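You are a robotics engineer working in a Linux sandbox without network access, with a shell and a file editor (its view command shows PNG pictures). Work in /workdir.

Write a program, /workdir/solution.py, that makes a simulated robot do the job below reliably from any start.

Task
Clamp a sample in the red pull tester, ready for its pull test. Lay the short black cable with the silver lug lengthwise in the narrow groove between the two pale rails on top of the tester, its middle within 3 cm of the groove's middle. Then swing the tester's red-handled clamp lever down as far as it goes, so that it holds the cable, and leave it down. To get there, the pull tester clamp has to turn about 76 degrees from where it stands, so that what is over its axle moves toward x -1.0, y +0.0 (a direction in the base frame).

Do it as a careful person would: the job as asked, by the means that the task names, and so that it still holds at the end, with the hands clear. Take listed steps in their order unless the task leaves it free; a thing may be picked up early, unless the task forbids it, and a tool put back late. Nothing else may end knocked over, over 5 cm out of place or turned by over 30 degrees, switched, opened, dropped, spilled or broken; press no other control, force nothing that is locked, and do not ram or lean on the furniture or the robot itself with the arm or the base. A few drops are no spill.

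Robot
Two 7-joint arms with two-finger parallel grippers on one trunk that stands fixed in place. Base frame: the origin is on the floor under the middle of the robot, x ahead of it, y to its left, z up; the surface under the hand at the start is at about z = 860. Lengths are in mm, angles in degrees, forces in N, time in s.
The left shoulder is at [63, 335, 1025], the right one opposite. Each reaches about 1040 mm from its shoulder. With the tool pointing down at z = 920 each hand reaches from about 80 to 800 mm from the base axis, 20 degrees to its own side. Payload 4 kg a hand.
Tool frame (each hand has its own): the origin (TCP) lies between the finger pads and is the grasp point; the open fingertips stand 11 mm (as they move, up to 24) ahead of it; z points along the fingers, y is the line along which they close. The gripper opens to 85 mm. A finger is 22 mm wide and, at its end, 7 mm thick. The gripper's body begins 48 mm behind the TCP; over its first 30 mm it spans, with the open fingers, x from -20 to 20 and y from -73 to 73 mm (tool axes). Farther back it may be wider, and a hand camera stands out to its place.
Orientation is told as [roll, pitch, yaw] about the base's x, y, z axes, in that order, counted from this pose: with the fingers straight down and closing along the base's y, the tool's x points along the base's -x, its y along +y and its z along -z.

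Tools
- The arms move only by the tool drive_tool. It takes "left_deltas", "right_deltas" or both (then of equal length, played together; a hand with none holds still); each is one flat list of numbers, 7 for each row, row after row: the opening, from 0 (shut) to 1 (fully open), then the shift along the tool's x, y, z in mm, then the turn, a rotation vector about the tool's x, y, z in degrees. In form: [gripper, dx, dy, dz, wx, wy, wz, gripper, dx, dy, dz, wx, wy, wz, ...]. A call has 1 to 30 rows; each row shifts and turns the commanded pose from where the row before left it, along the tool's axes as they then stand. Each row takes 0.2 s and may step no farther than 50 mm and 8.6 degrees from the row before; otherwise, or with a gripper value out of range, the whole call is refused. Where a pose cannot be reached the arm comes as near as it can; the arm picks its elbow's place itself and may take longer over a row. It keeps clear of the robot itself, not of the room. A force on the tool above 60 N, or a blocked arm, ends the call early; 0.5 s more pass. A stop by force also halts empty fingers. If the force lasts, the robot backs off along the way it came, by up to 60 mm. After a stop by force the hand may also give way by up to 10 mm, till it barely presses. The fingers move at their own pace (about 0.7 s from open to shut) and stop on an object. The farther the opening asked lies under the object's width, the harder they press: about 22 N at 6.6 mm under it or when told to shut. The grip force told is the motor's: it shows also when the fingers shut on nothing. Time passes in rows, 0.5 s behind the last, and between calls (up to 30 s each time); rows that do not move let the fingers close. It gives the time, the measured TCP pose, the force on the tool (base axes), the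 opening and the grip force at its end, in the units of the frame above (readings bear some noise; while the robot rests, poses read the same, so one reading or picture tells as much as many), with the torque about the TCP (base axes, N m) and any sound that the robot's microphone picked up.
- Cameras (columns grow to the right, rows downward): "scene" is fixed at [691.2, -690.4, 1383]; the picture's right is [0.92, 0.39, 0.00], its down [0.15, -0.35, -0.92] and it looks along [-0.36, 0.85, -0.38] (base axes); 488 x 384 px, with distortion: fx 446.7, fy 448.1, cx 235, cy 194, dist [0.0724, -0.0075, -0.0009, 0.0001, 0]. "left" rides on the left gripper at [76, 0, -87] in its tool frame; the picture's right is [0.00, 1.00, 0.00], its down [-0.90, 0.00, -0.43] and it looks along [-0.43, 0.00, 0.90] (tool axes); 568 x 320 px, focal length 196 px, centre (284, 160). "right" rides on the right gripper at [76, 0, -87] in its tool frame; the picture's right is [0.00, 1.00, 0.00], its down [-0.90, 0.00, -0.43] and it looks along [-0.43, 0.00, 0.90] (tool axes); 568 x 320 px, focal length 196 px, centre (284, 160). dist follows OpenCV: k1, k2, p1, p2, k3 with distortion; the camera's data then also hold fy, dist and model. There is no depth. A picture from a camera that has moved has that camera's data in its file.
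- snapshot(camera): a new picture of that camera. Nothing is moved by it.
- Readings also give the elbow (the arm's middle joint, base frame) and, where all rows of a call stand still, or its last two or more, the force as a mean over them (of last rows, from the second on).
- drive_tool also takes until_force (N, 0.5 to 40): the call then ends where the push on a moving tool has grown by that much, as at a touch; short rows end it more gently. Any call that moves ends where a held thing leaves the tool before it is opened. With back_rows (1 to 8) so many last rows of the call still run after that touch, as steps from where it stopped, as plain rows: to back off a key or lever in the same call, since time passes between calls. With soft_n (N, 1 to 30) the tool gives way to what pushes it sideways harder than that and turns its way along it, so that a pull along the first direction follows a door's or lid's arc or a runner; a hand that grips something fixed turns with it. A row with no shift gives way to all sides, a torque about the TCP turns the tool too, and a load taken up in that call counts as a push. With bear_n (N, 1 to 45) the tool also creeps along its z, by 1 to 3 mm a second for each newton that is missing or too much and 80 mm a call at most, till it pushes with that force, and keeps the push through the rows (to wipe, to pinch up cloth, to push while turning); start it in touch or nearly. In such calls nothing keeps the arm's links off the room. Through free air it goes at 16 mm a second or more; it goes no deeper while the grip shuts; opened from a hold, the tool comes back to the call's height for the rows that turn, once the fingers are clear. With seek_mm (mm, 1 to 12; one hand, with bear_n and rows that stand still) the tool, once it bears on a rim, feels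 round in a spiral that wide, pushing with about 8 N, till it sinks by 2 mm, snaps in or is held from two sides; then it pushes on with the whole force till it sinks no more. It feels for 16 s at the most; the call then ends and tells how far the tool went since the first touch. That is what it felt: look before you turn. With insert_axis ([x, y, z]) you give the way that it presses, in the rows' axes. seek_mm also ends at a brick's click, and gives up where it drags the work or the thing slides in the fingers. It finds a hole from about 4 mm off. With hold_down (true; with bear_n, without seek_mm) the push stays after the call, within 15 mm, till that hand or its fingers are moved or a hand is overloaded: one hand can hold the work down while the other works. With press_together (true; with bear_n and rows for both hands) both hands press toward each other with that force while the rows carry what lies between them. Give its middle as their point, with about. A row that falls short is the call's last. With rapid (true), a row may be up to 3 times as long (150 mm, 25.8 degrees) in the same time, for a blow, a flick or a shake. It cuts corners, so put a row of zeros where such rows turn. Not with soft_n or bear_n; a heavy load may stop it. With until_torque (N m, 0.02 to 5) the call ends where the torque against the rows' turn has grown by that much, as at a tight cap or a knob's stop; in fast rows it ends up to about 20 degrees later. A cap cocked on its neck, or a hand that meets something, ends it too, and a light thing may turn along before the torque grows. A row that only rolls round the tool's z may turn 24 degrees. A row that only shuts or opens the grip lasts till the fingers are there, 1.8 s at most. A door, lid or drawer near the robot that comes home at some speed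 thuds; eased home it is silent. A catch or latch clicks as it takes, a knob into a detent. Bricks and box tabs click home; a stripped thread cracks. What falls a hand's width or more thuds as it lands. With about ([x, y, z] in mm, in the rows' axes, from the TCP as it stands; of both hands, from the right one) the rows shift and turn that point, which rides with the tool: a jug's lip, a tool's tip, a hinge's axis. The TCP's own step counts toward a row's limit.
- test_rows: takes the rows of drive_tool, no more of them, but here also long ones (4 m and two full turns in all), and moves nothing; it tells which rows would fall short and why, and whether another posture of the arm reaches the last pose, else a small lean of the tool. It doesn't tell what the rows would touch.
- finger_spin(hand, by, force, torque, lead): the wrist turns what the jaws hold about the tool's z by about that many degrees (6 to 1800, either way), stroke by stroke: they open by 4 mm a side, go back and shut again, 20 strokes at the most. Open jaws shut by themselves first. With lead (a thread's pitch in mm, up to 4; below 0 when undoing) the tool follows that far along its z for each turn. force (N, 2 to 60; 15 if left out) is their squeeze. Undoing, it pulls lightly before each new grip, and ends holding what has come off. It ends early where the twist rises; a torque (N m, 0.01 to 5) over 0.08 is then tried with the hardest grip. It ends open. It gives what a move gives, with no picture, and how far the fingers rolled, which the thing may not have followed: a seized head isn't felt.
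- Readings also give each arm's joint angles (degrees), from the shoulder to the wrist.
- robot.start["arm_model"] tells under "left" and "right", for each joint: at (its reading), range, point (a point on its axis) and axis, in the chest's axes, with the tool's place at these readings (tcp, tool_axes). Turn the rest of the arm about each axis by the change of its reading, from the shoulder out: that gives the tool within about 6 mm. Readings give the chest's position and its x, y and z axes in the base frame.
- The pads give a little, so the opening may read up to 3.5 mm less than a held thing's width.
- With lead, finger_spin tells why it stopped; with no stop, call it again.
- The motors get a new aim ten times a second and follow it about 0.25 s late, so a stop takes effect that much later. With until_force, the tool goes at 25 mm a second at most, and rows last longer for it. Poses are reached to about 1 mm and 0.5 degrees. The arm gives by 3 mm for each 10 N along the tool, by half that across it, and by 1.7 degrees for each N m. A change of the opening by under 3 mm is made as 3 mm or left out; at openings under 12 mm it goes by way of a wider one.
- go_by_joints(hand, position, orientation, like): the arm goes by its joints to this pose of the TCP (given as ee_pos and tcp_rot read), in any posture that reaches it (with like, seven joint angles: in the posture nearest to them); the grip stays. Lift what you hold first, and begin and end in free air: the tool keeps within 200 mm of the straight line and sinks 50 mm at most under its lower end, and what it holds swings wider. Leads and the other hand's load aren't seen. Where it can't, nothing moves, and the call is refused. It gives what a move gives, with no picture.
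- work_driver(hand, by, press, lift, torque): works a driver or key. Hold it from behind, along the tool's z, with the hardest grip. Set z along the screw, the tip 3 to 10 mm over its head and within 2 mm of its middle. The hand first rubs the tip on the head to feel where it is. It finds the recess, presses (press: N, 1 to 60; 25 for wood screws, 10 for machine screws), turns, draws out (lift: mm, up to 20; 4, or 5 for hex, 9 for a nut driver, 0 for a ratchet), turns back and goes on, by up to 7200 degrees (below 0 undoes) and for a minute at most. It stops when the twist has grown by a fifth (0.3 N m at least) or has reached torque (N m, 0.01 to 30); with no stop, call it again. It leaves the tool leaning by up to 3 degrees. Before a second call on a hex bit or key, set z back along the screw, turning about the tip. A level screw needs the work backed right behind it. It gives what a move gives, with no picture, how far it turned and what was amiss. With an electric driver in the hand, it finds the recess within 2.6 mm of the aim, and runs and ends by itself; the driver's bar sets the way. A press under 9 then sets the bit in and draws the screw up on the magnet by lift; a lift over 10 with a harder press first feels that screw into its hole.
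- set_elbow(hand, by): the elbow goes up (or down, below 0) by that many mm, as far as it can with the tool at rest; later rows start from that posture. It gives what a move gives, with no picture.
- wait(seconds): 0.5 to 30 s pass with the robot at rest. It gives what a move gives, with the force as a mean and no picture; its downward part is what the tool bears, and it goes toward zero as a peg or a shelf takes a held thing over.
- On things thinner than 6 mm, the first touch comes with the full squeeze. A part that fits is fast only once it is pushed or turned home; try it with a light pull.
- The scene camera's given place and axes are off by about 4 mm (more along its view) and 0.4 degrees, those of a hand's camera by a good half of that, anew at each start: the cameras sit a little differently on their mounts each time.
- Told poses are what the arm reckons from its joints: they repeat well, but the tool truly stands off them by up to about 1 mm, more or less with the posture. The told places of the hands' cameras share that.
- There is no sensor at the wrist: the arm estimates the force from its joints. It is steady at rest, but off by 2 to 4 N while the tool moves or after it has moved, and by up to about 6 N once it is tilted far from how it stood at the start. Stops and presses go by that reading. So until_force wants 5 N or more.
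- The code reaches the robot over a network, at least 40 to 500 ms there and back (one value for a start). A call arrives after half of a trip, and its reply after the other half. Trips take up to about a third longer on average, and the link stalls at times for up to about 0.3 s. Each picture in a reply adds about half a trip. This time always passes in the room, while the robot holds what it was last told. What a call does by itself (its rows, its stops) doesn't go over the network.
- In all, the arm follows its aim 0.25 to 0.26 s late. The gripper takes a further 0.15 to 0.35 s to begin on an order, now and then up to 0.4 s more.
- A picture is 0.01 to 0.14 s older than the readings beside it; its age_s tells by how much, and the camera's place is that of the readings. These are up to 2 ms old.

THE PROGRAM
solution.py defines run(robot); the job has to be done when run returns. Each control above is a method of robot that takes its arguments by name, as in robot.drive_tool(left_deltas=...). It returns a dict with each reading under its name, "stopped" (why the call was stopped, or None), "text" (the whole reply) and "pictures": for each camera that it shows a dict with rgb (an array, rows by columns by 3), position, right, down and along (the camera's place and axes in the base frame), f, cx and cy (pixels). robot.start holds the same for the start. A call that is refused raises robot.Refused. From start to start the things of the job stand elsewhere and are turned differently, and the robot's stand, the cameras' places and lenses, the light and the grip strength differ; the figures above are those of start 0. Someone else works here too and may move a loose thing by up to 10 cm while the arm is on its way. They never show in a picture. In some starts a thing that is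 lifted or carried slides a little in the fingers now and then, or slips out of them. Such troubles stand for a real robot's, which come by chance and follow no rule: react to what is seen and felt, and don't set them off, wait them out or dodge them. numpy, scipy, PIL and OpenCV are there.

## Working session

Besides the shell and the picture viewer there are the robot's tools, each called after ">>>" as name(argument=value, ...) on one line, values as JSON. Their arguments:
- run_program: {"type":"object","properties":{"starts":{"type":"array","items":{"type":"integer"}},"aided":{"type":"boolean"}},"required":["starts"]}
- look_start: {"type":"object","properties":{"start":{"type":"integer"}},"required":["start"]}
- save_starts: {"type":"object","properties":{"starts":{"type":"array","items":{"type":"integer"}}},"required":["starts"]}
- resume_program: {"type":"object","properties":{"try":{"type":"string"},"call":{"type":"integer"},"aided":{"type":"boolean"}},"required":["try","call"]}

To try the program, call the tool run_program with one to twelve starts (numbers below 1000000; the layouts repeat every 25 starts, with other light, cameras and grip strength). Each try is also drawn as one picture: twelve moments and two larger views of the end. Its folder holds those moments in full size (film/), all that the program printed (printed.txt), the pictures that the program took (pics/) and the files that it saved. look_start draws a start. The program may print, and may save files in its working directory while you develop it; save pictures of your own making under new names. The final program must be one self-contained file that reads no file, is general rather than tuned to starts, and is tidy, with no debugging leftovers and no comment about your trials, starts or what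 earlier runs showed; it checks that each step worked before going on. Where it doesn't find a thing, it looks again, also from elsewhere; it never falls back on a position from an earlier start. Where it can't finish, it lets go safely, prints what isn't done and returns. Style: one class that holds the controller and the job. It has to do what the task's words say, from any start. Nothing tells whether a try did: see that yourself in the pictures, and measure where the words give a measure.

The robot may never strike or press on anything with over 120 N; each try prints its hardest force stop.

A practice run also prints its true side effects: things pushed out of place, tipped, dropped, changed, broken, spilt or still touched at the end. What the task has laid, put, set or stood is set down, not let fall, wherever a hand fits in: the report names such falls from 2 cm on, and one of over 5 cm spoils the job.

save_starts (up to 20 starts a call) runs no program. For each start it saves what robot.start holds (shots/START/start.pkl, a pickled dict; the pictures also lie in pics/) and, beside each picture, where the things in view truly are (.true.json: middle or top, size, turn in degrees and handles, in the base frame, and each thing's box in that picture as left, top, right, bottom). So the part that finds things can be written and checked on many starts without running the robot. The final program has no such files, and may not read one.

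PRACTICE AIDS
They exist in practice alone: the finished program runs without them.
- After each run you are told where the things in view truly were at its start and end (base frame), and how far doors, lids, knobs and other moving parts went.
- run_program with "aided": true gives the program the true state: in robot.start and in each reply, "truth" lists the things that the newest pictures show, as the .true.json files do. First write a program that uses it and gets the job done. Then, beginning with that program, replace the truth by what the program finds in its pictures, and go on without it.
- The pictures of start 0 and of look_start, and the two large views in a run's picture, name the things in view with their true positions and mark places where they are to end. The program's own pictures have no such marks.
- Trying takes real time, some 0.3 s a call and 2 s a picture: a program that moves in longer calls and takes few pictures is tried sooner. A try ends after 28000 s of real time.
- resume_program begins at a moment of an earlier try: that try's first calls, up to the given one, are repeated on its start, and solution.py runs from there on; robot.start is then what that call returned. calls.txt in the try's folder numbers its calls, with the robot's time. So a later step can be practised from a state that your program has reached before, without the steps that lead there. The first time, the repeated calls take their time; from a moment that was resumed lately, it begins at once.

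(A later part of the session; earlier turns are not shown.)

```bash
cd /workdir && wc -l main.py && sed -n 1,400p main.py
```

```text
1108 main.py
"""Lay the black cable in the pull tester's groove and swing the clamp lever down on it.

The right hand does the job and finds everything with its own camera; the left one keeps out
of the way. Lengths are in mm, angles in degrees, forces in N. The tester's frame has its
origin in the middle of the groove's floor, x across the groove toward the lever's axle,
y along the groove away from the hand wheel, and z up.
"""
import itertools

import cv2
import numpy as np
from scipy.spatial import cKDTree
from scipy.spatial.transform import Rotation

UP = np.array([0.0, 0.0, 1.0])
BENCH_Z = 860.0
TRAY_HEIGHT = 25.0

# The robot.
TOOL_DOWN = np.diag([-1.0, 1.0, -1.0])
FULL_OPENING = 85.0
SHOULDER = np.array([63.0, -335.0, 1025.0])
WRIST_LENGTH = 310.0
WRIST_REACH = 705.0
LEFT_REST = np.array([300.0, 480.0, 1250.0])
RIGHT_HOME = np.array([360.0, -130.0, 1230.0])
HOME_POSTURE = [33.0, 8.0, -3.0, 66.0, 0.0, 106.0, 146.0]

# The cable: a stiff black rod with the lug at one end.
ROD_LENGTH = 120.0
ROD_RADIUS = 4.5
LUG_LENGTH = 49.0
RING_LENGTH = 27.0
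CABLE_LENGTH = ROD_LENGTH + LUG_LENGTH

# The tester, in its own frame.
TESTER_HEIGHT = 80.0
TESTER_HALF = np.array([70.0, 165.0])
RAIL_OFFSET = 14.0
RAIL_HEIGHT = 8.0
RAIL_LENGTH = 200.0
TESTER_BODY = np.array([
    [[-70, -167, -80], [70, 167, 0]],      # housing
    [[-17, -100, 0], [-11, 100, 8]],       # near rail
    [[11, -100, 0], [17, 100, 8]],         # far rail
    [[-30, 110, 0], [30, 160, 35]],        # block
    [[-30, -160, 0], [30, -110, 35]],      # block by the wheel
    [[39, 31, 0], [57, 69, 28]],           # the lever's bearing
], dtype=float)
TESTER_CONTROLS = np.array([
    [[-82, -62, -40], [-70, -38, -16]],    # zero button
    [[-62, -185, -12], [62, -158, 112]],   # hand wheel
    [[40, -260, 38], [68, -185, 62]],      # its crank
], dtype=float)
LEVER_AXLE = np.array([48.0, 50.0, 17.0])
LEVER_UP = 80.0
LEVER_DOWN = 3.0
HANDLE_SPAN = (106.0, 160.0)
HANDLE_RADIUS = 9.0

# How the job is done.
GROOVE_VIEW = (-20.0, -5.0, 100.0)
RIGHT_REST = (-170.0, -20.0, 220.0)
GRASP_OPENING = 18.0
TOUCH_FORCE = 7.0
DRAG_FORCE = 9.0
DRAG_LENGTH = 55.0
FREE_PLACE = np.array([-180.0, -70.0, 0.0])
GOOD_GRASP_COST = 18.0
LAYING_SPAN = (-45.0, 5.0)
ROLL_ALLOWANCE = 3.0
PUSH_RADIUS = 140.0
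PUSH_LIMIT = 52.0
CABLE_TRIES = 10
LEVER_TRIES = 3


class PullTesterJob:
    """The controller, the picture finding and the steps of the job."""

    def __init__(self, robot):
        self.robot = robot
        self.state = robot.start
        self.aim = {hand: self.pose(hand) for hand in ("left", "right")}
        self.opening = FULL_OPENING
        self.camera_shift = 0.0
        self.origin = None
        self.axes = np.eye(3)
        self.lever_angle = LEVER_UP
        self.holding = False
        self.pictures = []
        self.failed_grasps = []
        self.cable_laid = False
        self.lever_down = False

    # ---------------------------------------------------------------- geometry

    @staticmethod
    def unit(vector):
        return np.asarray(vector, float) / np.linalg.norm(vector)

    @staticmethod
    def turn(axis, angle):
        return Rotation.from_rotvec(np.radians(angle) * np.asarray(axis, float)).as_matrix()

    @staticmethod
    def level(angle):
        """The level direction at this angle from the base's x."""
        return np.array([np.cos(np.radians(angle)), np.sin(np.radians(angle)), 0.0])

    def tool_axes(self, camera_side, lean=0.0, toward=(1.0, 0.0, 0.0)):
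        """Fingers down with the camera on the given side, then tipped toward a direction."""
        x = self.unit(camera_side)
        z = self.unit(x * x[2] - UP)
        tipping = self.turn(self.unit(np.cross(toward, UP)), lean)
        return tipping @ np.column_stack([x, np.cross(z, x), z])

    def to_base(self, points):
        return self.origin + np.asarray(points, float) @ self.axes.T

    def to_tester(self, points):
        return (np.asarray(points, float) - self.origin) @ self.axes

    def lever_axes(self, angle):
        """The direction along the lever and the one out of its back."""
        cos, sin = np.cos(np.radians(angle)), np.sin(np.radians(angle))
        return self.axes @ [-cos, 0.0, sin], self.axes @ [sin, 0.0, cos]

    @staticmethod
    def fingertip(opening):
        """How far the fingertips stand ahead of the TCP."""
        return np.sqrt(57.5 ** 2 - (opening / 2 - 5.5) ** 2) - 33.0

    def finger_parts(self, opening):
        """Both fingers as wedges: an x span, then (y from, y to, z) at either end."""
        pad, tip = opening / 2, self.fingertip(opening)
        parts = [((-11, 11), (pad, pad + 7, tip), (pad, pad + 7, tip - 5)),
                 ((-11, 11), (pad, pad + 13, tip - 5), (pad, pad + 13, tip - 34)),
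                 ((-14, 14), (pad, pad + 13, tip - 34), (pad - 2, pad + 29, tip - 44)),
                 ((-18, 18), (pad - 2, pad + 29, tip - 44), (10, 63 + 0.12 * opening, -69))]
        return parts + [(x, (-a[0], -a[1], a[2]), (-b[0], -b[1], b[2])) for x, a, b in parts]

    @staticmethod
    def wedge_points(wedge, spacing):
        x, near, far = (np.array(part, float) for part in wedge)
        sizes = (x[1] - x[0], max(abs(near[1] - near[0]), abs(far[1] - far[0])), near[2] - far[2])
        i, j, k = (grid.ravel() for grid in np.meshgrid(
            *(np.linspace(0, 1, int(abs(size) / spacing) + 2) for size in sizes)))
        end = near + k[:, None] * (far - near)
        return np.column_stack([x[0] + i * (x[1] - x[0]),
                                end[:, 0] + j * (end[:, 1] - end[:, 0]), end[:, 2]])

    def hand_points(self, opening):
        """Points that fill the hand, its camera and a held cable, in the tool's frame."""
        body = [((-20, 20), (-66, 66, -69), (-45, 45, -82)),
                ((-38, 38), (-38, 38, -82), (-38, 38, -230)),
                ((-55, -38), (-20, 20, -80), (-20, 20, -120)),
                ((38, 100), (-16, 16, -80), (-16, 16, -118)),
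                ((30, 83), (-46, 46, -135), (-46, 46, -160))]
        if self.holding:
            body.append(((-85, 100), (-6, 6, 24), (-6, 6, 16)))
        return np.vstack([self.wedge_points(part, 6) for part in self.finger_parts(opening)]
                         + [self.wedge_points(part, 12) for part in body])

    def clearance(self, pose, hand):
        """The least distance from the hand's points at this pose to the tester and its lever."""
        points = pose[0] + hand @ pose[1].T
        local = self.to_tester(points)[:, None]
        low, high = np.vstack([TESTER_BODY, TESTER_CONTROLS]).transpose(1, 0, 2)
        outside = np.maximum(low - local, local - high)
        boxes = np.linalg.norm(np.maximum(outside, 0), axis=2) + np.minimum(outside.max(2), 0)
        along = self.lever_axes(self.lever_angle)[0]
        points = points - self.to_base(LEVER_AXLE)
        reach = np.clip(points @ along, 0, HANDLE_SPAN[1] - 3)
        lever = np.linalg.norm(points - reach[:, None] * along, axis=1) - HANDLE_RADIUS - 1
        return min(boxes.min(), lever.min())

    def support(self, points):
        """The height of the bench or the tester under each point."""
        local = self.to_tester(points)[:, None, :2]
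        low, high = TESTER_BODY.transpose(1, 0, 2)
        over = np.all((local > low[:, :2] - 1.5) & (local < high[:, :2] + 1.5), 2)
        return self.origin[2] + np.where(over, high[:, 2], -TESTER_HEIGHT).max(1)

    @staticmethod
    def length_misfit(ends):
        return abs(np.linalg.norm(ends[1] - ends[0]) - ROD_LENGTH)

    def cable_middle(self, ends):
        """The middle of the whole cable, from the ends of its rod, lug end last."""
        return ends.mean(0) + LUG_LENGTH / 2 * self.unit(ends[1] - ends[0])

    def rest_heights(self, ends):
        """The heights of the rod's ends, were the cable to rest on what lies under it."""
        stations, slopes = np.arange(2, CABLE_LENGTH - 8), np.arange(-0.3, 0.301, 0.01)
        along = self.unit((ends[1] - ends[0]) * [1, 1, 0])
        floor = self.support(ends[0] + stations[:, None] * along) + ROD_RADIUS
        tails = (floor - slopes[:, None] * stations).max(1)
        lowest = np.argmin(tails + slopes * CABLE_LENGTH / 2)
        return tails[lowest] + slopes[lowest] * np.array([0, ROD_LENGTH])

    @staticmethod
    def wrist_turn(pose):
        """The camera's side, counted from the way the arm points: near the last joint's angle."""
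        out, side = pose[0] - WRIST_LENGTH * pose[1][:, 2] - SHOULDER, pose[1][:, 0]
        angle = np.degrees(np.arctan2(side[1], side[0]) - np.arctan2(out[1], out[0]))
        return (angle + 180) % 360 - 180

    def in_reach(self, pose):
        wrist = pose[0] - WRIST_LENGTH * pose[1][:, 2] - SHOULDER
        return (np.linalg.norm(wrist) < WRIST_REACH and np.hypot(*wrist[:2]) > 170
                and abs(self.wrist_turn(pose)) < 166)

    # ------------------------------------------------------------------ motion

    def pose(self, hand="right"):
        turned = Rotation.from_euler("xyz", self.state[hand + "_tcp_rot"], degrees=True)
        return np.array(self.state[hand + "_ee_pos"], float), turned.as_matrix() @ TOOL_DOWN

    def distance_to(self, pose):
        return np.linalg.norm(self.pose()[0] - pose[0])

    @staticmethod
    def between(start, end, step, turn):
        """Evenly spaced poses that lead from one pose to another, the last one included."""
        twist = Rotation.from_matrix(start[1].T @ end[1]).as_rotvec()
        count = int(np.ceil(max(np.linalg.norm(end[0] - start[0]) / step,
                                np.degrees(np.linalg.norm(twist)) / turn, 1)))
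        return [(start[0] + share * (end[0] - start[0]),
                 start[1] @ Rotation.from_rotvec(share * twist).as_matrix())
                for share in np.arange(1, count + 1) / count]

    def move(self, *poses, hand="right", step=40.0, rest=0, **options):
        """Drive straight from pose to pose. False if the robot stopped or fell short."""
        path = [self.aim[hand]]
        for pose in poses:
            path += self.between(path[-1], pose, step, 8.0)
        path += [path[-1]] * rest
        grip = self.opening / FULL_OPENING if hand == "right" else 1.0
        rows = [[grip, *(a[1].T @ (b[0] - a[0])),
                 *Rotation.from_matrix(a[1].T @ b[1]).as_rotvec(degrees=True)]
                for a, b in zip(path, path[1:])]
        for first in range(0, len(rows), 30):
            options[hand + "_deltas"] = np.ravel(rows[first:first + 30]).tolist()
            self.state = self.robot.drive_tool(**options)
            if self.state["stopped"] or "out of reach" in self.state["text"]:
                self.aim[hand] = self.pose(hand)
                return False
            self.aim[hand] = path[min(first + 30, len(rows))]
        return True

    def settle(self, pose):
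        """Take out what the hand, standing in free air, is off the pose."""
        for _ in range(2):
            position, axes = self.pose()
            fix = pose[1] @ axes.T
            if self.distance_to(pose) < 0.8 and Rotation.from_matrix(fix).magnitude() < 0.009:
                break
            aim = self.aim["right"]
            self.move((aim[0] + pose[0] - position, fix @ aim[1]), rest=1)
        self.aim["right"] = pose

    def shift(self, offset, **options):
        position, axes = self.aim["right"]
        return self.move((position + offset, axes), **options)

    def touch(self, offset):
        """Feel along the offset. True if the hand met something."""
        return not self.shift(offset, step=2.5, until_force=TOUCH_FORCE)

    def set_opening(self, opening):
        self.opening = opening
        self.move(rest=1)
        if opening > 0 and abs(self.state["right_width"] - opening) > 3:
            self.move(rest=3)

    def route(self, goal):
        """Poses that lead to the goal clear of the tester, turning the wrist the way it can go."""
        start = self.aim["right"]
        hand = np.vstack([self.hand_points(self.opening),
                          self.hand_points(max(self.state["right_width"], 0))])[::3]
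        wanted = min(self.clearance(start, hand) - 2, self.clearance(goal, hand) - 2, 18)
        swing = self.wrist_turn(goal) - self.wrist_turn(start)
        top = max(start[0][2], goal[0][2])
        detours = [[]]
        for rise, back in itertools.product((0, 50, 110, 180), (0, 70, 150)):
            detours.append([(np.append((pose[0] - back * self.axes[:, 0])[:2], top + rise), pose[1])
                            for pose in (start, goal)])
        best = None
        for detour in detours:
            poses = detour + [goal]
            if abs(swing) > 120:
                first, last = detour or (start, goal)
                middle = (first[0] + last[0]) / 2
                outward = self.unit((middle - SHOULDER) * [1, 1, 0])
                side = self.turn(UP, self.wrist_turn(start) + swing / 2) @ outward
                poses.insert(len(detour) // 2, (middle, self.tool_axes(side, 15, outward)))
            path = [start]
            for pose in poses:
                path += self.between(path[-1], pose, 12.0, 6.0)
            room = min(min(self.clearance(pose, hand) for pose in path) - wanted, 0)
            room -= 5 * (not all(self.in_reach(pose) for pose in poses[:-1]))
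            if best is None or room > best[0]:
                best = (room, poses)
            if room == 0:
                break
        return best[1]

    def go_home(self):
        """Draw back from the tester and take the arm into a posture far from its joints' ends."""
        home = (RIGHT_HOME, TOOL_DOWN)
        if self.origin is not None:
            self.move(*self.route(home), rest=1)
        if self.distance_to(home) < 150:
            try:
                self.state = self.robot.go_by_joints(hand="right", position=RIGHT_HOME.tolist(),
                                                     orientation=[0.0, 0.0, 0.0], like=HOME_POSTURE)
            except self.robot.Refused:
                return
            self.aim["right"] = self.pose() if self.state["stopped"] else home

    def travel(self, goal, step=40.0):
        """Go to a pose in free air. False if the hand was stopped or fell short."""
        if not self.holding and abs(self.state["right_joint angles"][0] - HOME_POSTURE[0]) > 65:
            self.go_home()
        if not self.move(*self.route(goal), step=step, rest=1):
            return False
        if self.distance_to(goal) > 3 and self.move(rest=3) and 3 < self.distance_to(goal) < 30:
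            self.settle(goal)
        return self.distance_to(goal) < 8

    # ---------------------------------------------------------------- pictures

    def prepare(self, picture, hand):
        """Add float colours and a mask of what the hand's own fingers leave in view."""
        picture = dict(picture)
        for key in ("position", "right", "down", "along"):
            picture[key] = np.array(picture[key], float)
        picture["colour"] = cv2.GaussianBlur(np.asarray(picture["rgb"], np.float32), (0, 0), 0.6)
        position, axes = self.pose(hand)
        if hand == "right":
            picture["position"] += self.camera_shift * picture["right"]
        hidden = np.zeros(picture["colour"].shape[:2], np.uint8)
        for part in self.finger_parts(max(self.state[hand + "_width"], 0)):
            outline = self.project(picture, position + self.wedge_points(part, 200) @ axes.T)
            cv2.fillConvexPoly(hidden, cv2.convexHull(np.int32(np.round(outline))), 1)
        hidden[int(picture["cy"] + 0.6 * picture["f"]):] = 1
        picture["seen"] = 1 - cv2.dilate(hidden, np.ones((9, 9), np.uint8))
        return picture

    def look(self):
        reply = self.robot.snapshot(camera="right")
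        return self.prepare(reply["pictures"]["right"], "right")

    @staticmethod
    def project(picture, points):
        """Columns and rows of points, counted from the first pixel's middle."""
        offset = np.asarray(points, float) - picture["position"]
        depth = np.maximum(offset @ picture["along"], 1.0)
        return np.stack([picture[middle] - 0.5 + picture["f"] * (offset @ picture[axis]) / depth
                         for middle, axis in (("cx", "right"), ("cy", "down"))], -1)

    def rectify(self, picture, origin, first, rows, second, columns):
        """The picture as it lies on a plane grid: its colours, and where it is seen."""
        grid = origin + rows[:, None, None] * first + columns[None, :, None] * second
        pixels = self.project(picture, grid).astype(np.float32)
        colour = cv2.remap(picture["colour"], pixels, None, cv2.INTER_LINEAR,
                           borderMode=cv2.BORDER_REPLICATE)
        return colour, cv2.remap(picture["seen"], pixels, None, cv2.INTER_NEAREST) > 0

    @staticmethod
    def on_level(picture, point, height):
        """The point moved along its line of sight to a height."""
        sight = point - picture["position"]
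        return picture["position"] + sight * (height - picture["position"][2]) / sight[2]

    @staticmethod
    def redness(colour):
        return np.log((colour[..., 0] + 6) / (colour[..., 1] + 6))

    def unlike_black(self, colour):
        """Low for black and dark grey, high for what is bright or coloured, even shaded red."""
        high, low = colour.max(-1), colour.min(-1)
        red = np.clip(self.redness(colour) - 0.12, 0, 0.4)
        return np.log(high + 1.5 * (high - low) + 25) + 1.5 * red

    @staticmethod
    def fit_line(stations, offsets):
        """Slope and offset of a line through the values, with strays left out."""
        keep = np.ones(len(stations), bool)
        for _ in range(4):
            line = np.polyfit(stations[keep], offsets[keep], 1)
            misfit = np.abs(offsets - np.polyval(line, stations))
            keep = misfit <= max(2.5 * np.median(misfit), 0.3)
        return line

    @staticmethod
    def longest_run(flags):
        """First and last index of the longest stretch that is true but for small gaps."""
        total = np.concatenate([[0], np.cumsum(np.where(flags, 1.0, -1.5))])
```

```bash
cd /workdir && sed -n 400,800p main.py
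```

```text
        total = np.concatenate([[0], np.cumsum(np.where(flags, 1.0, -1.5))])
        last = np.argmax(total - np.minimum.accumulate(total))
        return np.argmin(total[:last + 1]), last

    def calibrate_camera(self):
        """Find from the shut fingers' symmetry how far the camera sits beside its told place."""
        picture = self.look()
        position, axes = self.pose()
        pads = position + axes @ [11.0, 0.0, 4.0]
        column, row = self.project(picture, pads)
        grey = np.log(picture["colour"][int(row) - 7:int(row) + 8].mean((0, 2)) + 10)
        middles, spread = column + np.arange(-12, 12, 0.1), np.arange(0.5, 16, 0.5)
        left, right = (np.interp(middles[:, None] + sign * spread, np.arange(len(grey)), grey)
                       for sign in (-1, 1))
        left, right = (side - side.mean(1, keepdims=True) for side in (left, right))
        likeness = (left * right).sum(1) / (np.square(left) + np.square(right)).sum(1).clip(0.3) * 2
        if likeness.max() > 0.6:
            depth = (pads - picture["position"]) @ picture["along"]
            self.camera_shift -= (middles[likeness.argmax()] - column) * depth / picture["f"]

    # -------------------------------------------------------- finding the tester

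    def spot_tester(self, pictures):
        """Roughly place the tester's frame on the big red patch. False if there is none."""
        xs, ys = np.arange(350.0, 950.0, 4.0), np.arange(-500.0, 500.0, 4.0)
        red = np.zeros((len(xs), len(ys)), np.float32)
        other = np.zeros_like(red)
        top = UP * (BENCH_Z + TESTER_HEIGHT)
        for picture in pictures:
            colour, seen = self.rectify(picture, top, self.level(0), xs, self.level(90), ys)
            is_red = (self.redness(colour) > 0.58) & (colour[..., 1] < 1.6 * colour[..., 2] + 10)
            red[seen & is_red] = 1
            other[seen & ~is_red & (colour.max(-1) > 90)] = 1
        votes = np.where(red > 0, red, -0.5 * other)
        best = (0.12, None, None)
        for angle in range(-40, 41, 5):
            housing = np.zeros((101, 101), np.float32)
            corners = cv2.boxPoints(((50, 50), tuple(TESTER_HALF[::-1] / 2), -angle))
            cv2.fillConvexPoly(housing, np.int32(np.round(corners)), 1.0)
            match = cv2.filter2D(votes, -1, housing / housing.sum(), borderType=cv2.BORDER_CONSTANT)
            i, j = np.unravel_index(match.argmax(), match.shape)
            if match[i, j] > best[0]:
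                best = (match[i, j], top + [xs[i], ys[j], 0], self.turn(UP, angle))
        if best[1] is not None:
            self.origin, self.axes = best[1:]
        return best[1] is not None

    def rail_ridges(self, picture, axes, xs, ys):
        """How much each place looks like a pale strip on red, and where that can be told."""
        colour, seen = self.rectify(picture, self.origin + UP * (RAIL_HEIGHT - 1),
                                    axes[:, 0], xs, axes[:, 1], ys)
        pale, red = np.log(colour[..., 1] + 15), self.redness(colour) > 0.4
        gap = int(round(7 / (xs[1] - xs[0])))
        ridge = pale - np.maximum(np.roll(pale, gap, 0), np.roll(pale, -gap, 0))
        ridge *= (np.roll(red, gap, 0) | np.roll(red, -gap, 0)) & ~red
        return np.clip(ridge, 0, 0.4) / 0.4, seen & np.roll(seen, gap, 0) & np.roll(seen, -gap, 0)

    def find_rails(self, picture, span, turns):
        """Move the tester's frame onto the pair of rails in the picture. False if it has none."""
        xs, ys = np.arange(-span - 30, span + 31, 1.0), np.arange(-span - 120, span + 121, 2.0)
        offset, half = int(RAIL_OFFSET), int(RAIL_LENGTH / 4)
        best = (0.25, None, None)
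        for angle in turns:
            axes = self.turn(UP, angle) @ self.axes
            ridge, seen = self.rail_ridges(picture, axes, xs, ys)
            votes = cv2.blur(np.float32((ridge - 0.3) * seen), (1, 3))
            votes = cv2.blur(votes, (2 * half, 1), borderType=cv2.BORDER_CONSTANT)
            match = np.minimum(votes[:-2 * offset], votes[2 * offset:])
            i, j = np.unravel_index(match.argmax(), match.shape)
            if match[i, j] > best[0]:
                best = (match[i, j], self.origin + axes @ [xs[i + offset], ys[j] - 1, 0], axes)
        if best[1] is None:
            return False
        self.origin, self.axes = best[1:]
        return self.align_to_rails(picture)

    def align_to_rails(self, picture):
        """Put the frame's y on the line midway between the rails. False if they aren't seen."""
        xs, ys = np.arange(-30, 30.1, 0.5), np.arange(-90, 91, 2.0)
        ridge, seen = self.rail_ridges(picture, self.axes, xs, ys)
        middles, usable = [], np.ones(len(ys), bool)
        for side in (-RAIL_OFFSET, RAIL_OFFSET):
            band = np.abs(xs - side) < 7
            weight = ridge[band].sum(0)
            usable &= seen[band].all(0) & (weight > 4)
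            middles.append(xs[band] @ ridge[band] / weight.clip(1e-6))
        if usable.sum() < 25:
            return False
        slope, offset = self.fit_line(ys[usable], np.mean(middles, 0)[usable])
        self.origin = self.to_base([offset, 0, 0])
        self.axes = self.turn(UP, -np.degrees(slope)) @ self.axes
        return True

    def find_lever(self, picture):
        """The red handle's angle and its offset along the axle, or None."""
        red = np.clip(self.redness(picture["colour"]), 0.4, 1.3) * picture["seen"]
        ring = np.radians(np.arange(0, 360, 20))[:, None]
        axle, side = self.to_base(LEVER_AXLE), self.axes[:, 1]

        def outline(angle, offset, margin):
            along, back = self.lever_axes(angle)
            circle = (HANDLE_RADIUS + margin) * (np.cos(ring) * back + np.sin(ring) * side)
            ends = [circle + reach * along for reach in (HANDLE_SPAN[0], HANDLE_SPAN[1] + margin)]
            pixels = self.project(picture, axle + offset * side + np.vstack(ends))
            mask = np.zeros(red.shape, np.uint8)
            cv2.fillConvexPoly(mask, cv2.convexHull(np.int32(np.round(pixels * 16))), 1, shift=4)
            return mask

        def contrast(guess):
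            handle = outline(*guess, -0.5)
            inside = handle & picture["seen"]
            around = outline(*guess, 4.0) & picture["seen"] & (1 - handle)
            if cv2.countNonZero(inside) <= 0.5 * cv2.countNonZero(handle):
                return 0.0
            return cv2.mean(red, inside)[0] - cv2.mean(red, around)[0]

        best = max(itertools.product(np.arange(-4, 87, 2.0), (-5.0, 0.0, 5.0)), key=contrast)
        angles, offsets = best[0] + np.arange(-2, 2.1, 0.5), best[1] + np.arange(-4, 4.1, 1)
        best = max(itertools.product(angles, offsets), key=contrast)
        return best if contrast(best) > 0.25 else None

    # --------------------------------------------------------- finding the cable

    @staticmethod
    def trim_run(first, last, step):
        """Cut a dark run that is too long for the rod where the shade steps up to the lug."""
        lengths = range(int(ROD_LENGTH) - 10, min(int(ROD_LENGTH) + 12, last - first + 1))
        runs = [run for size in lengths for run in ((first, first + size), (last - size, last))]
        start, end = max(runs, key=lambda run: step[run[1]] - step[run[0]])
        return (start, end) if min(-step[start], step[end]) > 0.2 else (first, last)

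    def trace_rod(self, picture, start, end, width=14.0):
        """Follow a black rod near the line between two points. Its ends, lug end last, or None.

        The ends lie on the right lines of sight; their depth is that of the given line.
        """
        middle, length = (start + end) / 2, np.linalg.norm(end - start)
        along = (end - start) / length
        across = self.unit(np.cross(along, middle - picture["position"]))
        stations = np.arange(-length / 2 - 70, length / 2 + 70, 1.0)
        offsets = np.arange(-width - 12, width + 12.1, 0.5)
        colour, seen = self.rectify(picture, middle, along, stations, across, offsets)
        shade = cv2.blur(self.unlike_black(colour), (9, 3))
        flanks = np.minimum(np.roll(shade, 18, 1), np.roll(shade, -18, 1))
        ridge = np.clip(flanks - shade, 0, 1.0) * seen * (np.abs(offsets) <= width)

        def columns(line):
            places = (np.polyval(line, stations) - offsets[0]) * 2
            return np.clip(np.round(places).astype(int), 0, len(offsets) - 1)

        rows = np.arange(len(stations))
        lines = list(itertools.product(np.arange(-0.14, 0.141, 0.01), np.arange(-width, width + 1)))
        totals = np.cumsum([ridge[rows, columns(line)] for line in lines], 1)
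        stretches = (totals[:, int(length):] - totals[:, :-int(length)])[:, 30:-30]
        best, first = np.unravel_index(stretches.argmax(), stretches.shape)
        line, body = lines[best], (rows > first + 30) & (rows <= first + 30 + length)
        usable = body & (ridge[rows, columns(line)] > 0.15)
        if usable.sum() < 40:
            return None
        slope = np.gradient(cv2.blur(self.unlike_black(colour), (3, 9)), axis=1)
        edges = np.roll(slope, -10, 1).clip(0.001) * np.roll(-slope, 10, 1).clip(0.001)
        edges = np.square(edges) * (np.abs(offsets - np.polyval(line, stations)[:, None]) < 5)
        line = self.fit_line(stations[usable], edges[usable] @ offsets / edges[usable].sum(1))

        on_line, core = (rows, columns(line)), np.ones((1, 9), np.uint8)
        darkest = cv2.erode(shade, core)[on_line]
        depth = cv2.dilate(flanks - shade, core)[on_line]
        black = np.median(darkest[usable])
        rise = np.clip(0.5 * np.median(depth[usable]), 0.25, 0.6)
        dark = (darkest < black + rise) & ((depth > 0.08) | (darkest < black - 0.05))
        first, last = self.longest_run(dark & seen[on_line])
        step = np.correlate(shade[on_line], np.repeat([-1, 0, 1], [6, 3, 6]) / 6, "same")
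        if last - first > ROD_LENGTH + 6:
            first, last = self.trim_run(first, min(last, len(stations) - 1), step)
        if last - first < 60 or first < 22 or last > len(stations) - 22:
            return None

        tint = cv2.blur((colour.max(-1) - colour.min(-1)) / (colour.max(-1) + 15), (7, 1))[on_line]
        shine = 0.1 * np.abs(depth).clip(0, 1) + 0.3 * np.minimum(darkest - black, 0.6) - tint
        metal = [shine[zone].mean() if seen[on_line][zone].mean() > 0.5 else 0.0
                 for zone in (slice(first - 21, first - 4), slice(last + 4, last + 21))]
        warmth = np.log((colour[..., 0] + 6) / (colour[..., 2] + 6))
        beside = [np.median(np.roll(warmth, side, 1)[on_line][first:last]) for side in (-22, 22)]
        ends = [middle + s * along + np.polyval(line, s) * across
                for s in (stations[first] - 0.5, stations[last] - 0.5)]
        return {"ends": np.array(ends if metal[1] >= metal[0] else ends[::-1]),
                "metal": max(metal), "lug": abs(metal[1] - metal[0]), "warmth": min(beside),
                "step": min(-step[first], step[last]), "depth": np.median(depth[usable])}

    def rod_guesses(self, picture, height):
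        """Stretches of a level plane that look like a black rod, the most likely first."""
        places = np.arange(-640.0, 640.0, 2.0)
        middle = np.array([520.0, -40.0, height])
        colour, seen = self.rectify(picture, middle, self.level(0), places, self.level(90), places)
        layers = np.dstack([self.unlike_black(colour), np.float32(seen)])
        centre, guesses = len(places) / 2, []
        for angle in np.arange(0, 180, 4.0):
            turning = cv2.getRotationMatrix2D((centre, centre), -angle, 1.0)
            shade, known = cv2.split(cv2.warpAffine(layers, turning, seen.shape))
            shade = cv2.blur(shade, (3, 5))
            ridge = np.minimum(np.roll(shade, 6, 1), np.roll(shade, -6, 1)) - shade
            ridge = np.clip(ridge, 0, 0.6) * (known > 0.99)
            match = 1.5 * cv2.blur(ridge, (1, 55)) - 0.8 * cv2.blur(ridge, (1, 111))
            along, across = self.level(angle), self.level(angle + 90)
            peaks = (match > 0.16) & (match == cv2.dilate(match, np.ones((31, 9))))
            guesses += [(match[i, j], middle + places[i] * along + places[j] * across, along)
                        for i, j in np.argwhere(peaks)]
        kept = []
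        for guess in sorted(guesses, key=lambda guess: -guess[0]):
            local = self.to_tester(guess[1])
            on_tester = np.all(np.abs(local[:2]) < TESTER_HALF + 10)
            in_front = guess[1][0] > 230 and local[0] < 0 and -400 < local[1] < 320
            if ((on_tester if height > self.origin[2] else in_front and not on_tester)
                    and all(np.linalg.norm(guess[1] - other[1]) > 25 for other in kept)):
                kept.append(guess)
        return kept[:6]

    def spot_cables(self, pictures):
        """What looks like the cable on the bench or on the tester, the most likely first."""
        found = []
        for picture, floor in itertools.product(pictures, (BENCH_Z, self.origin[2])):
            height = floor + ROD_RADIUS
            for _, middle, along in self.rod_guesses(picture, height):
                rod = self.trace_rod(picture, middle - 55 * along, middle + 55 * along)
                if rod is None:
                    continue
                ends = np.array([self.on_level(picture, end, height) for end in rod["ends"]])
                score = (min(rod["depth"], 0.8) + 2 * min(rod["metal"], 0.1)
                         - 0.7 * np.clip(0.45 - rod["step"], 0, 0.45)
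                         - self.length_misfit(ends) / 60)
                if floor == BENCH_Z:
                    score -= 1.2 * np.clip(0.5 - rod["warmth"], 0, 0.35)
                if score > 0:
                    found.append(dict(rod, ends=ends, score=score))
        return sorted(found, key=lambda rod: -rod["score"])

    def view_poses(self, ends, sides):
        """Two poses side by side from which the camera has the whole cable in view."""
        along = self.unit((ends[1] - ends[0]) * [1, 1, 0])
        hand = self.hand_points(FULL_OPENING)[::3]
        for height, lean, sign in itertools.product((100, 140, 190, 240), (0, 20, 35), (1, -1)):
            axes = self.tool_axes(sign * along, lean, self.axes[:, 0])
            centre = self.cable_middle(ends) - axes @ [10.0, 0.0, height]
            poses = [(centre + side * axes[:, 1], axes) for side in sides]
            if all(self.in_reach(pose) and self.clearance(pose, hand) > 16 for pose in poses):
                return poses
        return []

    def triangulate(self, pictures, rods):
        """The rod's ends from two views, or None if the views don't agree on a rod of its size."""
        views = [rod["ends"] for rod in rods]
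        if np.dot(*(ends[1] - ends[0] for ends in views)) < 0:
            unsure = int(rods[1]["lug"] < rods[0]["lug"])
            views[unsure] = views[unsure][::-1]
        eyes = [picture["position"] for picture in pictures]
        ends = []
        for first, second in zip(*views):
            sights = np.column_stack([first - eyes[0], eyes[1] - second])
            reach = np.linalg.lstsq(sights, eyes[1] - eyes[0], rcond=None)[0]
            pair = np.array([eyes[0] + reach[0] * sights[:, 0], eyes[1] - reach[1] * sights[:, 1]])
            if np.linalg.norm(pair[1] - pair[0]) > 7:
                return None
            ends.append(pair.mean(0))
        ends = np.array(ends)
        over_tester = np.all(np.abs(self.to_tester(self.cable_middle(ends))[:2]) < TESTER_HALF - 2)
        floor = self.origin[2] if over_tester else BENCH_Z
        if not (self.length_misfit(ends) < 11 and -8 < ends[:, 2].min() - floor < 42):
            return None
        heights = self.rest_heights(ends)
        if np.abs(ends[:, 2] - heights).max() > 9:
            return ends
        return np.mean([[self.on_level(picture, *end) for end in zip(view, heights)]
                        for picture, view in zip(pictures, views)], 0)

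    def measure_cable(self, guess):
        """Look closely from two places at what may be the cable. The rod's ends, or None."""
        for sides in ((-38, 38), (50, -15), (-55, 10)):
            self.pictures, rods, ends = [], [], None
            for pose in self.view_poses(guess, sides):
                self.opening = FULL_OPENING
                if not self.travel(pose):
                    return None
                self.pictures.append(self.look())
                rod = self.trace_rod(self.pictures[-1], *guess)
                if rod is None or self.length_misfit(rod["ends"]) > 25:
                    rod = next(iter(self.spot_cables(self.pictures[-1:])), rod)
                rods.append(rod)
            if rods and not any(rods):
                return None
            if rods and all(rods):
                ends = self.triangulate(self.pictures, rods)
            if ends is not None and np.linalg.norm(ends - guess, axis=1).max() < 30:
                return ends
            if rods:
                guess = (rods[1] or rods[0])["ends"] if ends is None else ends
        return ends

    def search_poses(self):
        """Places from which the bench in front of the tester, and the tester's top, can be seen."""
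        forward = self.axes[:, 0]
        poses = [(self.to_base(place), self.tool_axes(self.turn(UP, 155) @ forward, lean, forward))
                 for place, lean in (((-190, -60, 200), 0), ((-190, -280, 200), 0),
                                     ((-170, 130, 200), 20), ((-270, -60, 160), 0))]
        poses.insert(1, self.over_groove((-70, 0, 130)))
        poses += [self.over_groove(GROOVE_VIEW), self.over_groove((-170, 60, 90)),
                  self.over_groove((-170, -120, 90))]
        return [pose for pose in poses if self.in_reach(pose)]

    def find_cable(self):
        """The rod's ends, lug end last: from the newest pictures, else from other places."""
        rejected = []
        for pose in itertools.chain([None], self.search_poses()):
            if pose is not None:
                self.opening = FULL_OPENING
                self.travel(pose)
                self.pictures = [self.look()]
            for rod in self.spot_cables(self.pictures)[:2]:
                place = rod["ends"].mean(0)
                rejections = sum(np.linalg.norm(place - old) < 30 for old in rejected)
                if rod["score"] > 0.3 and rejections < 2:
                    ends = self.measure_cable(rod["ends"])
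                    if ends is not None:
                        return ends
                    rejected.append(place)
        return None

    def tray_points(self, ends):
        """Points at the height of its rim on the yellow tray, if that is beside the cable."""
        along = self.unit((ends[1] - ends[0]) * [1, 1, 0])
        across = np.cross(UP, along)
        stations, offsets = np.arange(-110.0, 111, 2), np.arange(-150.0, 151, 2)
        origin = np.append(self.cable_middle(ends)[:2], BENCH_Z + TRAY_HEIGHT - 5)
        colour, seen = self.rectify(self.pictures[-1], origin, along, stations, across, offsets)
        yellow = np.log((colour[..., 1] + 6) / (colour[..., 2] + 6))
        wood = seen & (yellow > 0.12) & (yellow < 0.85) & (self.redness(colour) < 0.5)
        if wood.sum() < 200:
            return np.zeros((0, 3))
        found = seen & (yellow > np.median(yellow[wood]) + 0.55) & (np.abs(offsets) > 12)
        i, j = np.nonzero(cv2.erode(np.uint8(found), np.ones((2, 2), np.uint8)))
        return origin + 5 * UP + stations[i, None] * along + offsets[j, None] * across

    def rod_ahead(self):
        """How far ahead of the fingers the held black rod ends, or None if that isn't seen."""
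        picture = self.look()
        position, axes = self.pose()
        stations, offsets = np.arange(13.0, 104.0), np.arange(-3.0, 3.1, 0.5)
        colour, _ = self.rectify(picture, position + 19 * axes[:, 2], axes[:, 0], stations,
                                 axes[:, 1], offsets)
        shade = self.unlike_black(colour).mean(1)
        rises = np.array([np.median(shade[k:k + 10]) - np.percentile(shade[:k], 85)
                          for k in range(6, len(stations) - 4)])
        if rises.max() < 0.25:
            return None
        near = 6 + np.flatnonzero(rises > min(0.6 * rises.max(), 0.35))[0]
        return stations[near + np.argmax(np.diff(shade[near - 1:near + 9]))]

    # ------------------------------------------------------------------- steps

    def locate_tester(self):
        """Clear the left hand away and fix the tester's frame from two close looks at its rails."""
        self.pictures = [self.prepare(self.robot.start["pictures"][hand], hand)
                         for hand in ("right", "left")]
        self.move((LEFT_REST, self.tool_axes(self.level(240))), hand="left")
        self.go_home()
        self.set_opening(0.0)
        self.calibrate_camera()
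        self.opening = FULL_OPENING
        pictures = self.pictures
        for y in (None, 0.0, -200.0, 150.0):
            if y is not None:
                overview = (np.array([340.0, y, 1220.0]), self.tool_axes(self.level(165), 15))
                self.move(overview, rest=3)
                pictures = [self.look()]
            if not self.spot_tester(pictures):
                continue
            for far in ((-105, 0, 125), (-130, -40, 160)):
                self.travel(self.over_groove(far))
                if self.find_rails(self.look(), 50, np.arange(-14, 14.1, 1.0)):
                    self.travel(self.over_groove(GROOVE_VIEW))
                    if self.align_to_rails(self.look()):
                        return True
            self.travel(self.over_groove((-200, 0, 220)))
        return False

    def over_groove(self, place, facing=1):
        """The hand at a place in the tester's frame, astride the groove, leaning off the lever."""
        for lean in (20, 25, 30, 35):
            axes = self.tool_axes(facing * self.axes[:, 1], lean, self.axes[:, 0])
            if self.in_reach((self.to_base(place), axes)):
                break
        return self.to_base(place), axes

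    def plan_grasp(self, ends):
        """The best way to pinch the rod, with the fingertips level with its underside, or None.

        The plan's middle and rod_end tell how far ahead of the fingers these will be.
        """
        along, middle = self.unit(ends[1] - ends[0]), self.cable_middle(ends)
        hand = self.hand_points(GRASP_OPENING)
        hand = hand[hand[:, 2] < 6]
        fingers = np.vstack([self.wedge_points(part, 4)
```

```bash
cd /workdir && sed -n 800,1110p main.py
```

```text
        fingers = np.vstack([self.wedge_points(part, 4)
                             for part in self.finger_parts(GRASP_OPENING)])
        tip = self.fingertip(GRASP_OPENING)
        swept = np.array(list(itertools.product((-11, 0, 11), np.arange(-14, 15, 2.0), [tip])))
        tray = cKDTree(self.tray_points(ends)[:, :2])
        plans = []
        for offset, sign, lean in itertools.product((-10, 8, -25, -40, 24), (1, -1),
                                                    (0, 6, -6, 11, -11, 18, -18)):
            axes = self.turn(along, lean) @ self.tool_axes(sign * along)
            position = middle + offset * along - (tip - ROD_RADIUS) * axes[:, 2]
            if not all(self.in_reach((position + rise * UP, axes)) for rise in (0, 40)):
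                continue
            room = self.clearance((position + 2 * UP, axes), hand)
            points = position + swept @ axes.T
            floor = self.support(points)
            sinking = (floor - points[:, 2]).max()
            if room < 6 or sinking > 4.6:
                continue
            points = position + fingers @ axes.T
            over_rim = points[:, 2] - BENCH_Z - TRAY_HEIGHT + 4
            tray_room = np.maximum(tray.query(points[:, :2])[0], over_rim).min()
            cost = (abs(lean) + 0.3 * abs(offset + 5) + 5 * (sign < 0) + 8 * (sign * offset > 12)
                    + 5 * max(9 - room, 0) + 3 * max(7 - tray_room, 0) + 3 * max(sinking - 3, 0)
                    + 9 * sum(np.linalg.norm(position - old) < 8 for old in self.failed_grasps))
            plans.append({"cost": cost, "pose": (position, axes), "lean": lean,
                          "middle": -sign * offset,
                          "rod_end": sign * (ROD_LENGTH * (sign > 0) - CABLE_LENGTH / 2 - offset),
                          "feel": 5.0 if np.ptp(floor) < 1 else 0.0})
        return min(plans, key=lambda plan: plan["cost"], default=None)

    def has_cable(self):
        """Whether the shut fingers stand as far apart as the rod is thick."""
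        self.holding = self.opening == 0 and 5.5 < self.state["right_width"] < 13
        return self.holding

    def let_go(self, rise=45.0):
        """Open the fingers a little and draw them straight back."""
        self.holding = False
        self.set_opening(17.0)
        self.shift(-rise * self.aim["right"][1][:, 2], step=15.0, rest=1)

    def grasp_cable(self, ends, plan):
        """Come down astride the rod, after a last look at it, and pinch it. True if it is held."""
        position, axes = plan["pose"]
        self.opening = GRASP_OPENING
        above = (position - 32 * axes[:, 2], axes)
        if not self.travel(above):
            return False
        self.settle(above)
        picture = self.look()
        rod = self.trace_rod(picture, *ends, width=8.0)
        if rod is None:
            return False
        seen = (rod["ends"] - position) @ axes
        seen = seen[np.argsort(seen[:, 0])]
        slope = (seen[1, 1] - seen[0, 1]) / (seen[1, 0] - seen[0, 0])
        aside = seen[0, 1] - slope * seen[0, 0]
        if abs(aside) > 5 or abs(slope) > 0.08 or abs(seen[1, 0] - plan["rod_end"]) > 10:
            return False
        position = position + aside * axes[:, 1]
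        self.failed_grasps.append(position)
        if self.move((position - 12 * axes[:, 2], axes), step=8.0, until_force=12):
            self.touch((12 + plan["feel"]) * axes[:, 2])
        if abs(plan["lean"]) > 3 and plan["feel"]:
            self.set_opening(13.5)
            self.shift(-3 * axes[:, 2])
            self.touch(7 * axes[:, 2])
        if (position - self.pose()[0]) @ axes[:, 2] > ROD_RADIUS + 4:
            self.let_go()
            return False
        self.set_opening(0.0)
        if not self.has_cable():
            self.let_go()
            return False
        self.failed_grasps.pop()
        return True

    def put_back(self, pose):
        """Set the held cable down where it was taken from."""
        if self.travel((pose[0] - 25 * pose[1][:, 2], pose[1]), step=25.0) and self.has_cable():
            self.touch(26 * pose[1][:, 2])
        self.let_go()

    def lay_cable(self, plan):
        """Carry the held cable over the groove and set it down there. The hand ends empty."""
        taken = self.pose()
        self.shift(-32 * taken[1][:, 2], step=12.0)
        facing = 1 if taken[1][:, 0] @ self.axes[:, 1] > -0.3 else -1
        if abs(plan["middle"]) > 12:
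            facing = np.sign(plan["middle"])
        y = np.clip(-facing * plan["middle"], *LAYING_SPAN)
        stops = [self.over_groove((-7, y, 58), facing)]
        if taken[0][2] < self.origin[2]:
            stops.insert(0, self.over_groove((-125, y, 62), facing))
        arrived = all(self.has_cable() and self.travel(stop, step=25.0) for stop in stops)
        if not self.has_cable():
            self.set_opening(GRASP_OPENING)
            return
        end = self.rod_ahead() if arrived else None
        wanted = np.inf if end is None else -facing * (plan["middle"] + end - plan["rod_end"])
        y = np.clip(wanted, *LAYING_SPAN)
        if abs(y - wanted) > 16:
            self.put_back(taken)
            return
        axes = stops[-1][1]
        held = (self.fingertip(2 * ROD_RADIUS) - ROD_RADIUS) * axes[:, 2]
        above = (self.to_base([-ROLL_ALLOWANCE, y, RAIL_HEIGHT + 16]) - held, axes)
        self.move(above, step=8.0, rest=1)
        if self.has_cable():
            self.settle(above)
        if self.has_cable() and self.touch(-16 * UP):
            self.shift(1.5 * UP)
        self.let_go()

    def drag_choices(self, ends):
        """Places at which to press a cable that can't be pinched, each with the way to slide it.

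        On a rail it goes into the groove, beside the rails away from them, on the bench toward
        the free place in front of the tester.
        """
        along, middle = self.unit(ends[1] - ends[0]), self.cable_middle(ends)
        local = self.to_tester(middle)
        if local[2] < -10:
            way = self.axes @ (FREE_PLACE - local) * [1, 1, 0]
            way *= min(DRAG_LENGTH / max(np.linalg.norm(way), 1), 1)
            return [(middle + offset * along, way) for offset in (0, -20, 20)]
        if abs(local[0]) > RAIL_OFFSET + 4:
            goal, offsets = np.sign(local[0]) * 44, (0, -25, 25, -50)
        else:
            lug_is_off = np.diff(np.abs(self.to_tester([middle - along, middle + along])[:, 0])) > 0
            goal, offsets = 0.0, (48, 25, 0) if lug_is_off else (-55, -30, 0)
        points = [middle + offset * along for offset in offsets]
        return [(point, (goal - self.to_tester(point)[0]) * self.axes[:, 0]) for point in points]

    def plan_drag(self, ends):
        """The pose of the shut fingers just over the cable and the way to slide it, or None."""
        across = self.unit(np.cross(UP, ends[1] - ends[0]))
        hand, plans = self.hand_points(0.0)[::2], []
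        for (rank, (point, way)), turn, lean in itertools.product(
                enumerate(self.drag_choices(ends)), range(0, 360, 45), (0, 6, 12, 18, 26)):
            axes = self.tool_axes(self.turn(UP, turn) @ across, lean, self.axes[:, 0])
            above = point + ROD_RADIUS * UP - (self.fingertip(0) + 15) * axes[:, 2]
            poses = [(above + share * way, axes) for share in (0, 1)]
            if np.linalg.norm(way) < 5 or not all(self.in_reach(pose) for pose in poses):
                continue
            room = min(self.clearance(pose, hand) for pose in poses)
            if room > 6:
                cost = lean + 5 * max(12 - room, 0) + 0.05 * (turn % 180) + 8 * rank
                plans.append((cost, poses[0], way))
        return min(plans, key=lambda plan: plan[0])[1:] if plans else None

    def drag_cable(self, above, way):
        """Press the shut fingertips on the cable and slide it to where it is easier to take."""
        inward = above[1][:, 2]
        self.opening = 0.0
        if self.travel((above[0] - 25 * inward, above[1])) and self.move(above, step=8.0):
            self.settle(above)
            if self.touch(24 * inward):
                self.shift(way, step=4.0, bear_n=DRAG_FORCE)
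                self.aim["right"] = self.pose()
        if self.shift(-80 * inward, step=20.0, rest=2):
            self.aim["right"] = self.pose()
            self.set_opening(FULL_OPENING)

    def cable_in_groove(self, spare=0.0):
        """Look into the groove. True if the cable, but for a spare length, hides its red floor."""
        self.opening = FULL_OPENING
        self.travel(self.over_groove(GROOVE_VIEW))
        self.pictures = [self.look()]
        xs, ys = np.arange(-35.0, 7.6, 0.5), np.arange(-107.0, 108.0)
        colour, seen = self.rectify(self.pictures[0], self.to_base([0, 0, ROD_RADIUS]),
                                    self.axes[:, 0], xs, self.axes[:, 1], ys)
        red = self.redness(colour)
        covered = (red < 0.45 * np.median(red[xs < -22])) & seen
        first, last = self.longest_run(covered[xs >= -7.5].sum(0) / 2 > 4)
        middle = ys[0] + (first + last) / 2
        return last - first > CABLE_LENGTH - spare - 12 and abs(middle) < 26 + spare / 2

    def between_rails(self, ends):
        """Whether the measured cable has both ends between the rails and its middle in place."""
        tail, middle = self.to_tester([ends[0], self.cable_middle(ends)])
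        return max(abs(tail[0]), abs(2 * middle[0] - tail[0])) < 9 and abs(middle[1]) < 26

    def seat_cable(self):
        """Take the cable from wherever it is to the groove. True once it is seen lying there."""
        drag = None
        for _ in range(CABLE_TRIES):
            ends = self.find_cable()
            if ends is None:
                break
            grasp = self.plan_grasp(ends)
            on_tester = ends[:, 2].min() > self.origin[2] - 10
            if on_tester and self.cable_in_groove(RING_LENGTH * self.between_rails(ends)):
                return True
            awkward = grasp is None or (grasp["cost"] > GOOD_GRASP_COST and drag is None)
            drag = self.plan_drag(ends) if awkward else None
            if drag is not None:
                self.drag_cable(*drag)
            elif grasp is None:
                break
            elif self.grasp_cable(ends, grasp):
                self.lay_cable(grasp)
                on_tester = self.to_tester(self.pose()[0])[0] > -TESTER_HALF[0]
            if not on_tester:
                self.pictures = [self.look()]
            elif self.cable_in_groove():
                return True
        return self.cable_in_groove(RING_LENGTH)

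    def push_pose(self, angle, lean, offset, gap=0.0):
        """The shut fingers' edge on the back of the handle, with the lever at this angle."""
        along, back = self.lever_axes(angle)
        axes = self.tool_axes(-self.axes[:, 0], lean, self.axes[:, 0])
        overhang = (HANDLE_SPAN[1] - PUSH_RADIUS) * max(np.tan(np.radians(angle + lean - 90)), 0)
        edge = (self.to_base(LEVER_AXLE + [0, offset, 0]) + PUSH_RADIUS * along
                + (HANDLE_RADIUS + overhang + gap) * back)
        return edge - axes @ [11.0, 0.0, self.fingertip(0)], axes

    def push_lever(self, offset):
        """Push the handle round its arc with the shut fingers. True if it got to its stop."""
        for lean in (30, 35, 40, 45, 50):
            behind = self.push_pose(self.lever_angle, lean, offset, gap=14.0)
            above = (behind[0] - 45 * behind[1][:, 2], behind[1])
            if self.in_reach(behind) and self.in_reach(above):
                break
        self.opening = 0.0
        if not (self.travel(above) and self.move(behind, step=10.0, rest=1)):
            return False
        self.settle(behind)
        angles = np.arange(-8, 95, 0.2)
        arc = np.array([self.push_pose(angle, lean, offset)[0] for angle in angles])
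        side, stalls, before = self.axes[:, 1], 0, np.inf
        for _ in range(70):
            position = self.pose()[0]
            angle = angles[np.linalg.norm(arc - position, axis=1).argmin()]
            force = np.linalg.norm(self.state["right_wrist_force"])
            stalls = stalls + 1 if angle < 4 and before - angle < 0.65 else 0
            if stalls == 2 or force > PUSH_LIMIT or angle < -5:
                break
            stride = np.clip(min((PUSH_LIMIT - force) / 2, 1.5 * angle), 4.0, 16.0)
            ahead = angle - np.degrees(stride / PUSH_RADIUS)
            way = self.push_pose(ahead, lean, offset)[0] - position
            before = angle
            if not self.shift(way - 0.7 * side * (way @ side), step=6.0, rest=1):
                break
        self.lever_angle = float(np.clip(angle, 0, LEVER_UP))
        position, axes = self.push_pose(self.lever_angle, lean, offset, gap=14.0)
        self.move((position, axes), (position - 45 * axes[:, 2], axes), step=10.0)
        return angle < LEVER_DOWN

    def see_lever(self):
        """Look at the lever from in front. Its angle and its offset along the axle, or None."""
        self.opening = FULL_OPENING
        forward = self.axes[:, 0]
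        for place, lean in (((-125, 35, 200), 25), ((-160, 10, 160), 20), ((-90, 60, 235), 25)):
            self.travel((self.to_base(place), self.tool_axes(-forward, lean, forward)))
            lever = self.find_lever(self.look())
            if lever is not None:
                return lever
        return None

    def clamp_cable(self):
        """Swing the lever down. True once it was felt at its stop and is seen to stay there."""
        lever = self.see_lever()
        for _ in range(LEVER_TRIES):
            if lever is None:
                break
            self.lever_angle = lever[0]
            at_stop = self.push_lever(lever[1])
            lever = self.see_lever()
            if at_stop and lever is not None and lever[0] < LEVER_DOWN + 4:
                return True
        return False

    def do_job(self):
        if not self.locate_tester():
            print("The pull tester's groove was not found.")
            return
        self.cable_laid = self.seat_cable()
        self.lever_down = self.cable_laid and self.clamp_cable()
        if self.lever_down:
            self.cable_laid = self.cable_in_groove(RING_LENGTH)

    def stand_clear(self):
        """Set down what is still held and take the hand away from the tester."""
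        if self.origin is None:
            return
        if self.has_cable():
            self.travel(self.over_groove(FREE_PLACE), step=25.0)
            self.touch(-TESTER_HEIGHT * UP)
            self.let_go()
        self.travel(self.over_groove(RIGHT_REST))

    def run(self):
        for step in (self.do_job, self.stand_clear):
            try:
                step()
            except self.robot.Refused as refusal:
                print("The robot refused a move:", refusal)
        if not self.cable_laid:
            print("Not done: the cable is not seen lying in the groove.")
        if not self.lever_down:
            print("Not done: the clamp lever is not seen all the way down.")
        if self.cable_laid and self.lever_down:
            print("Done: the cable lies in the groove and the clamp lever is down.")


def run(robot):
    PullTesterJob(robot).run()
```

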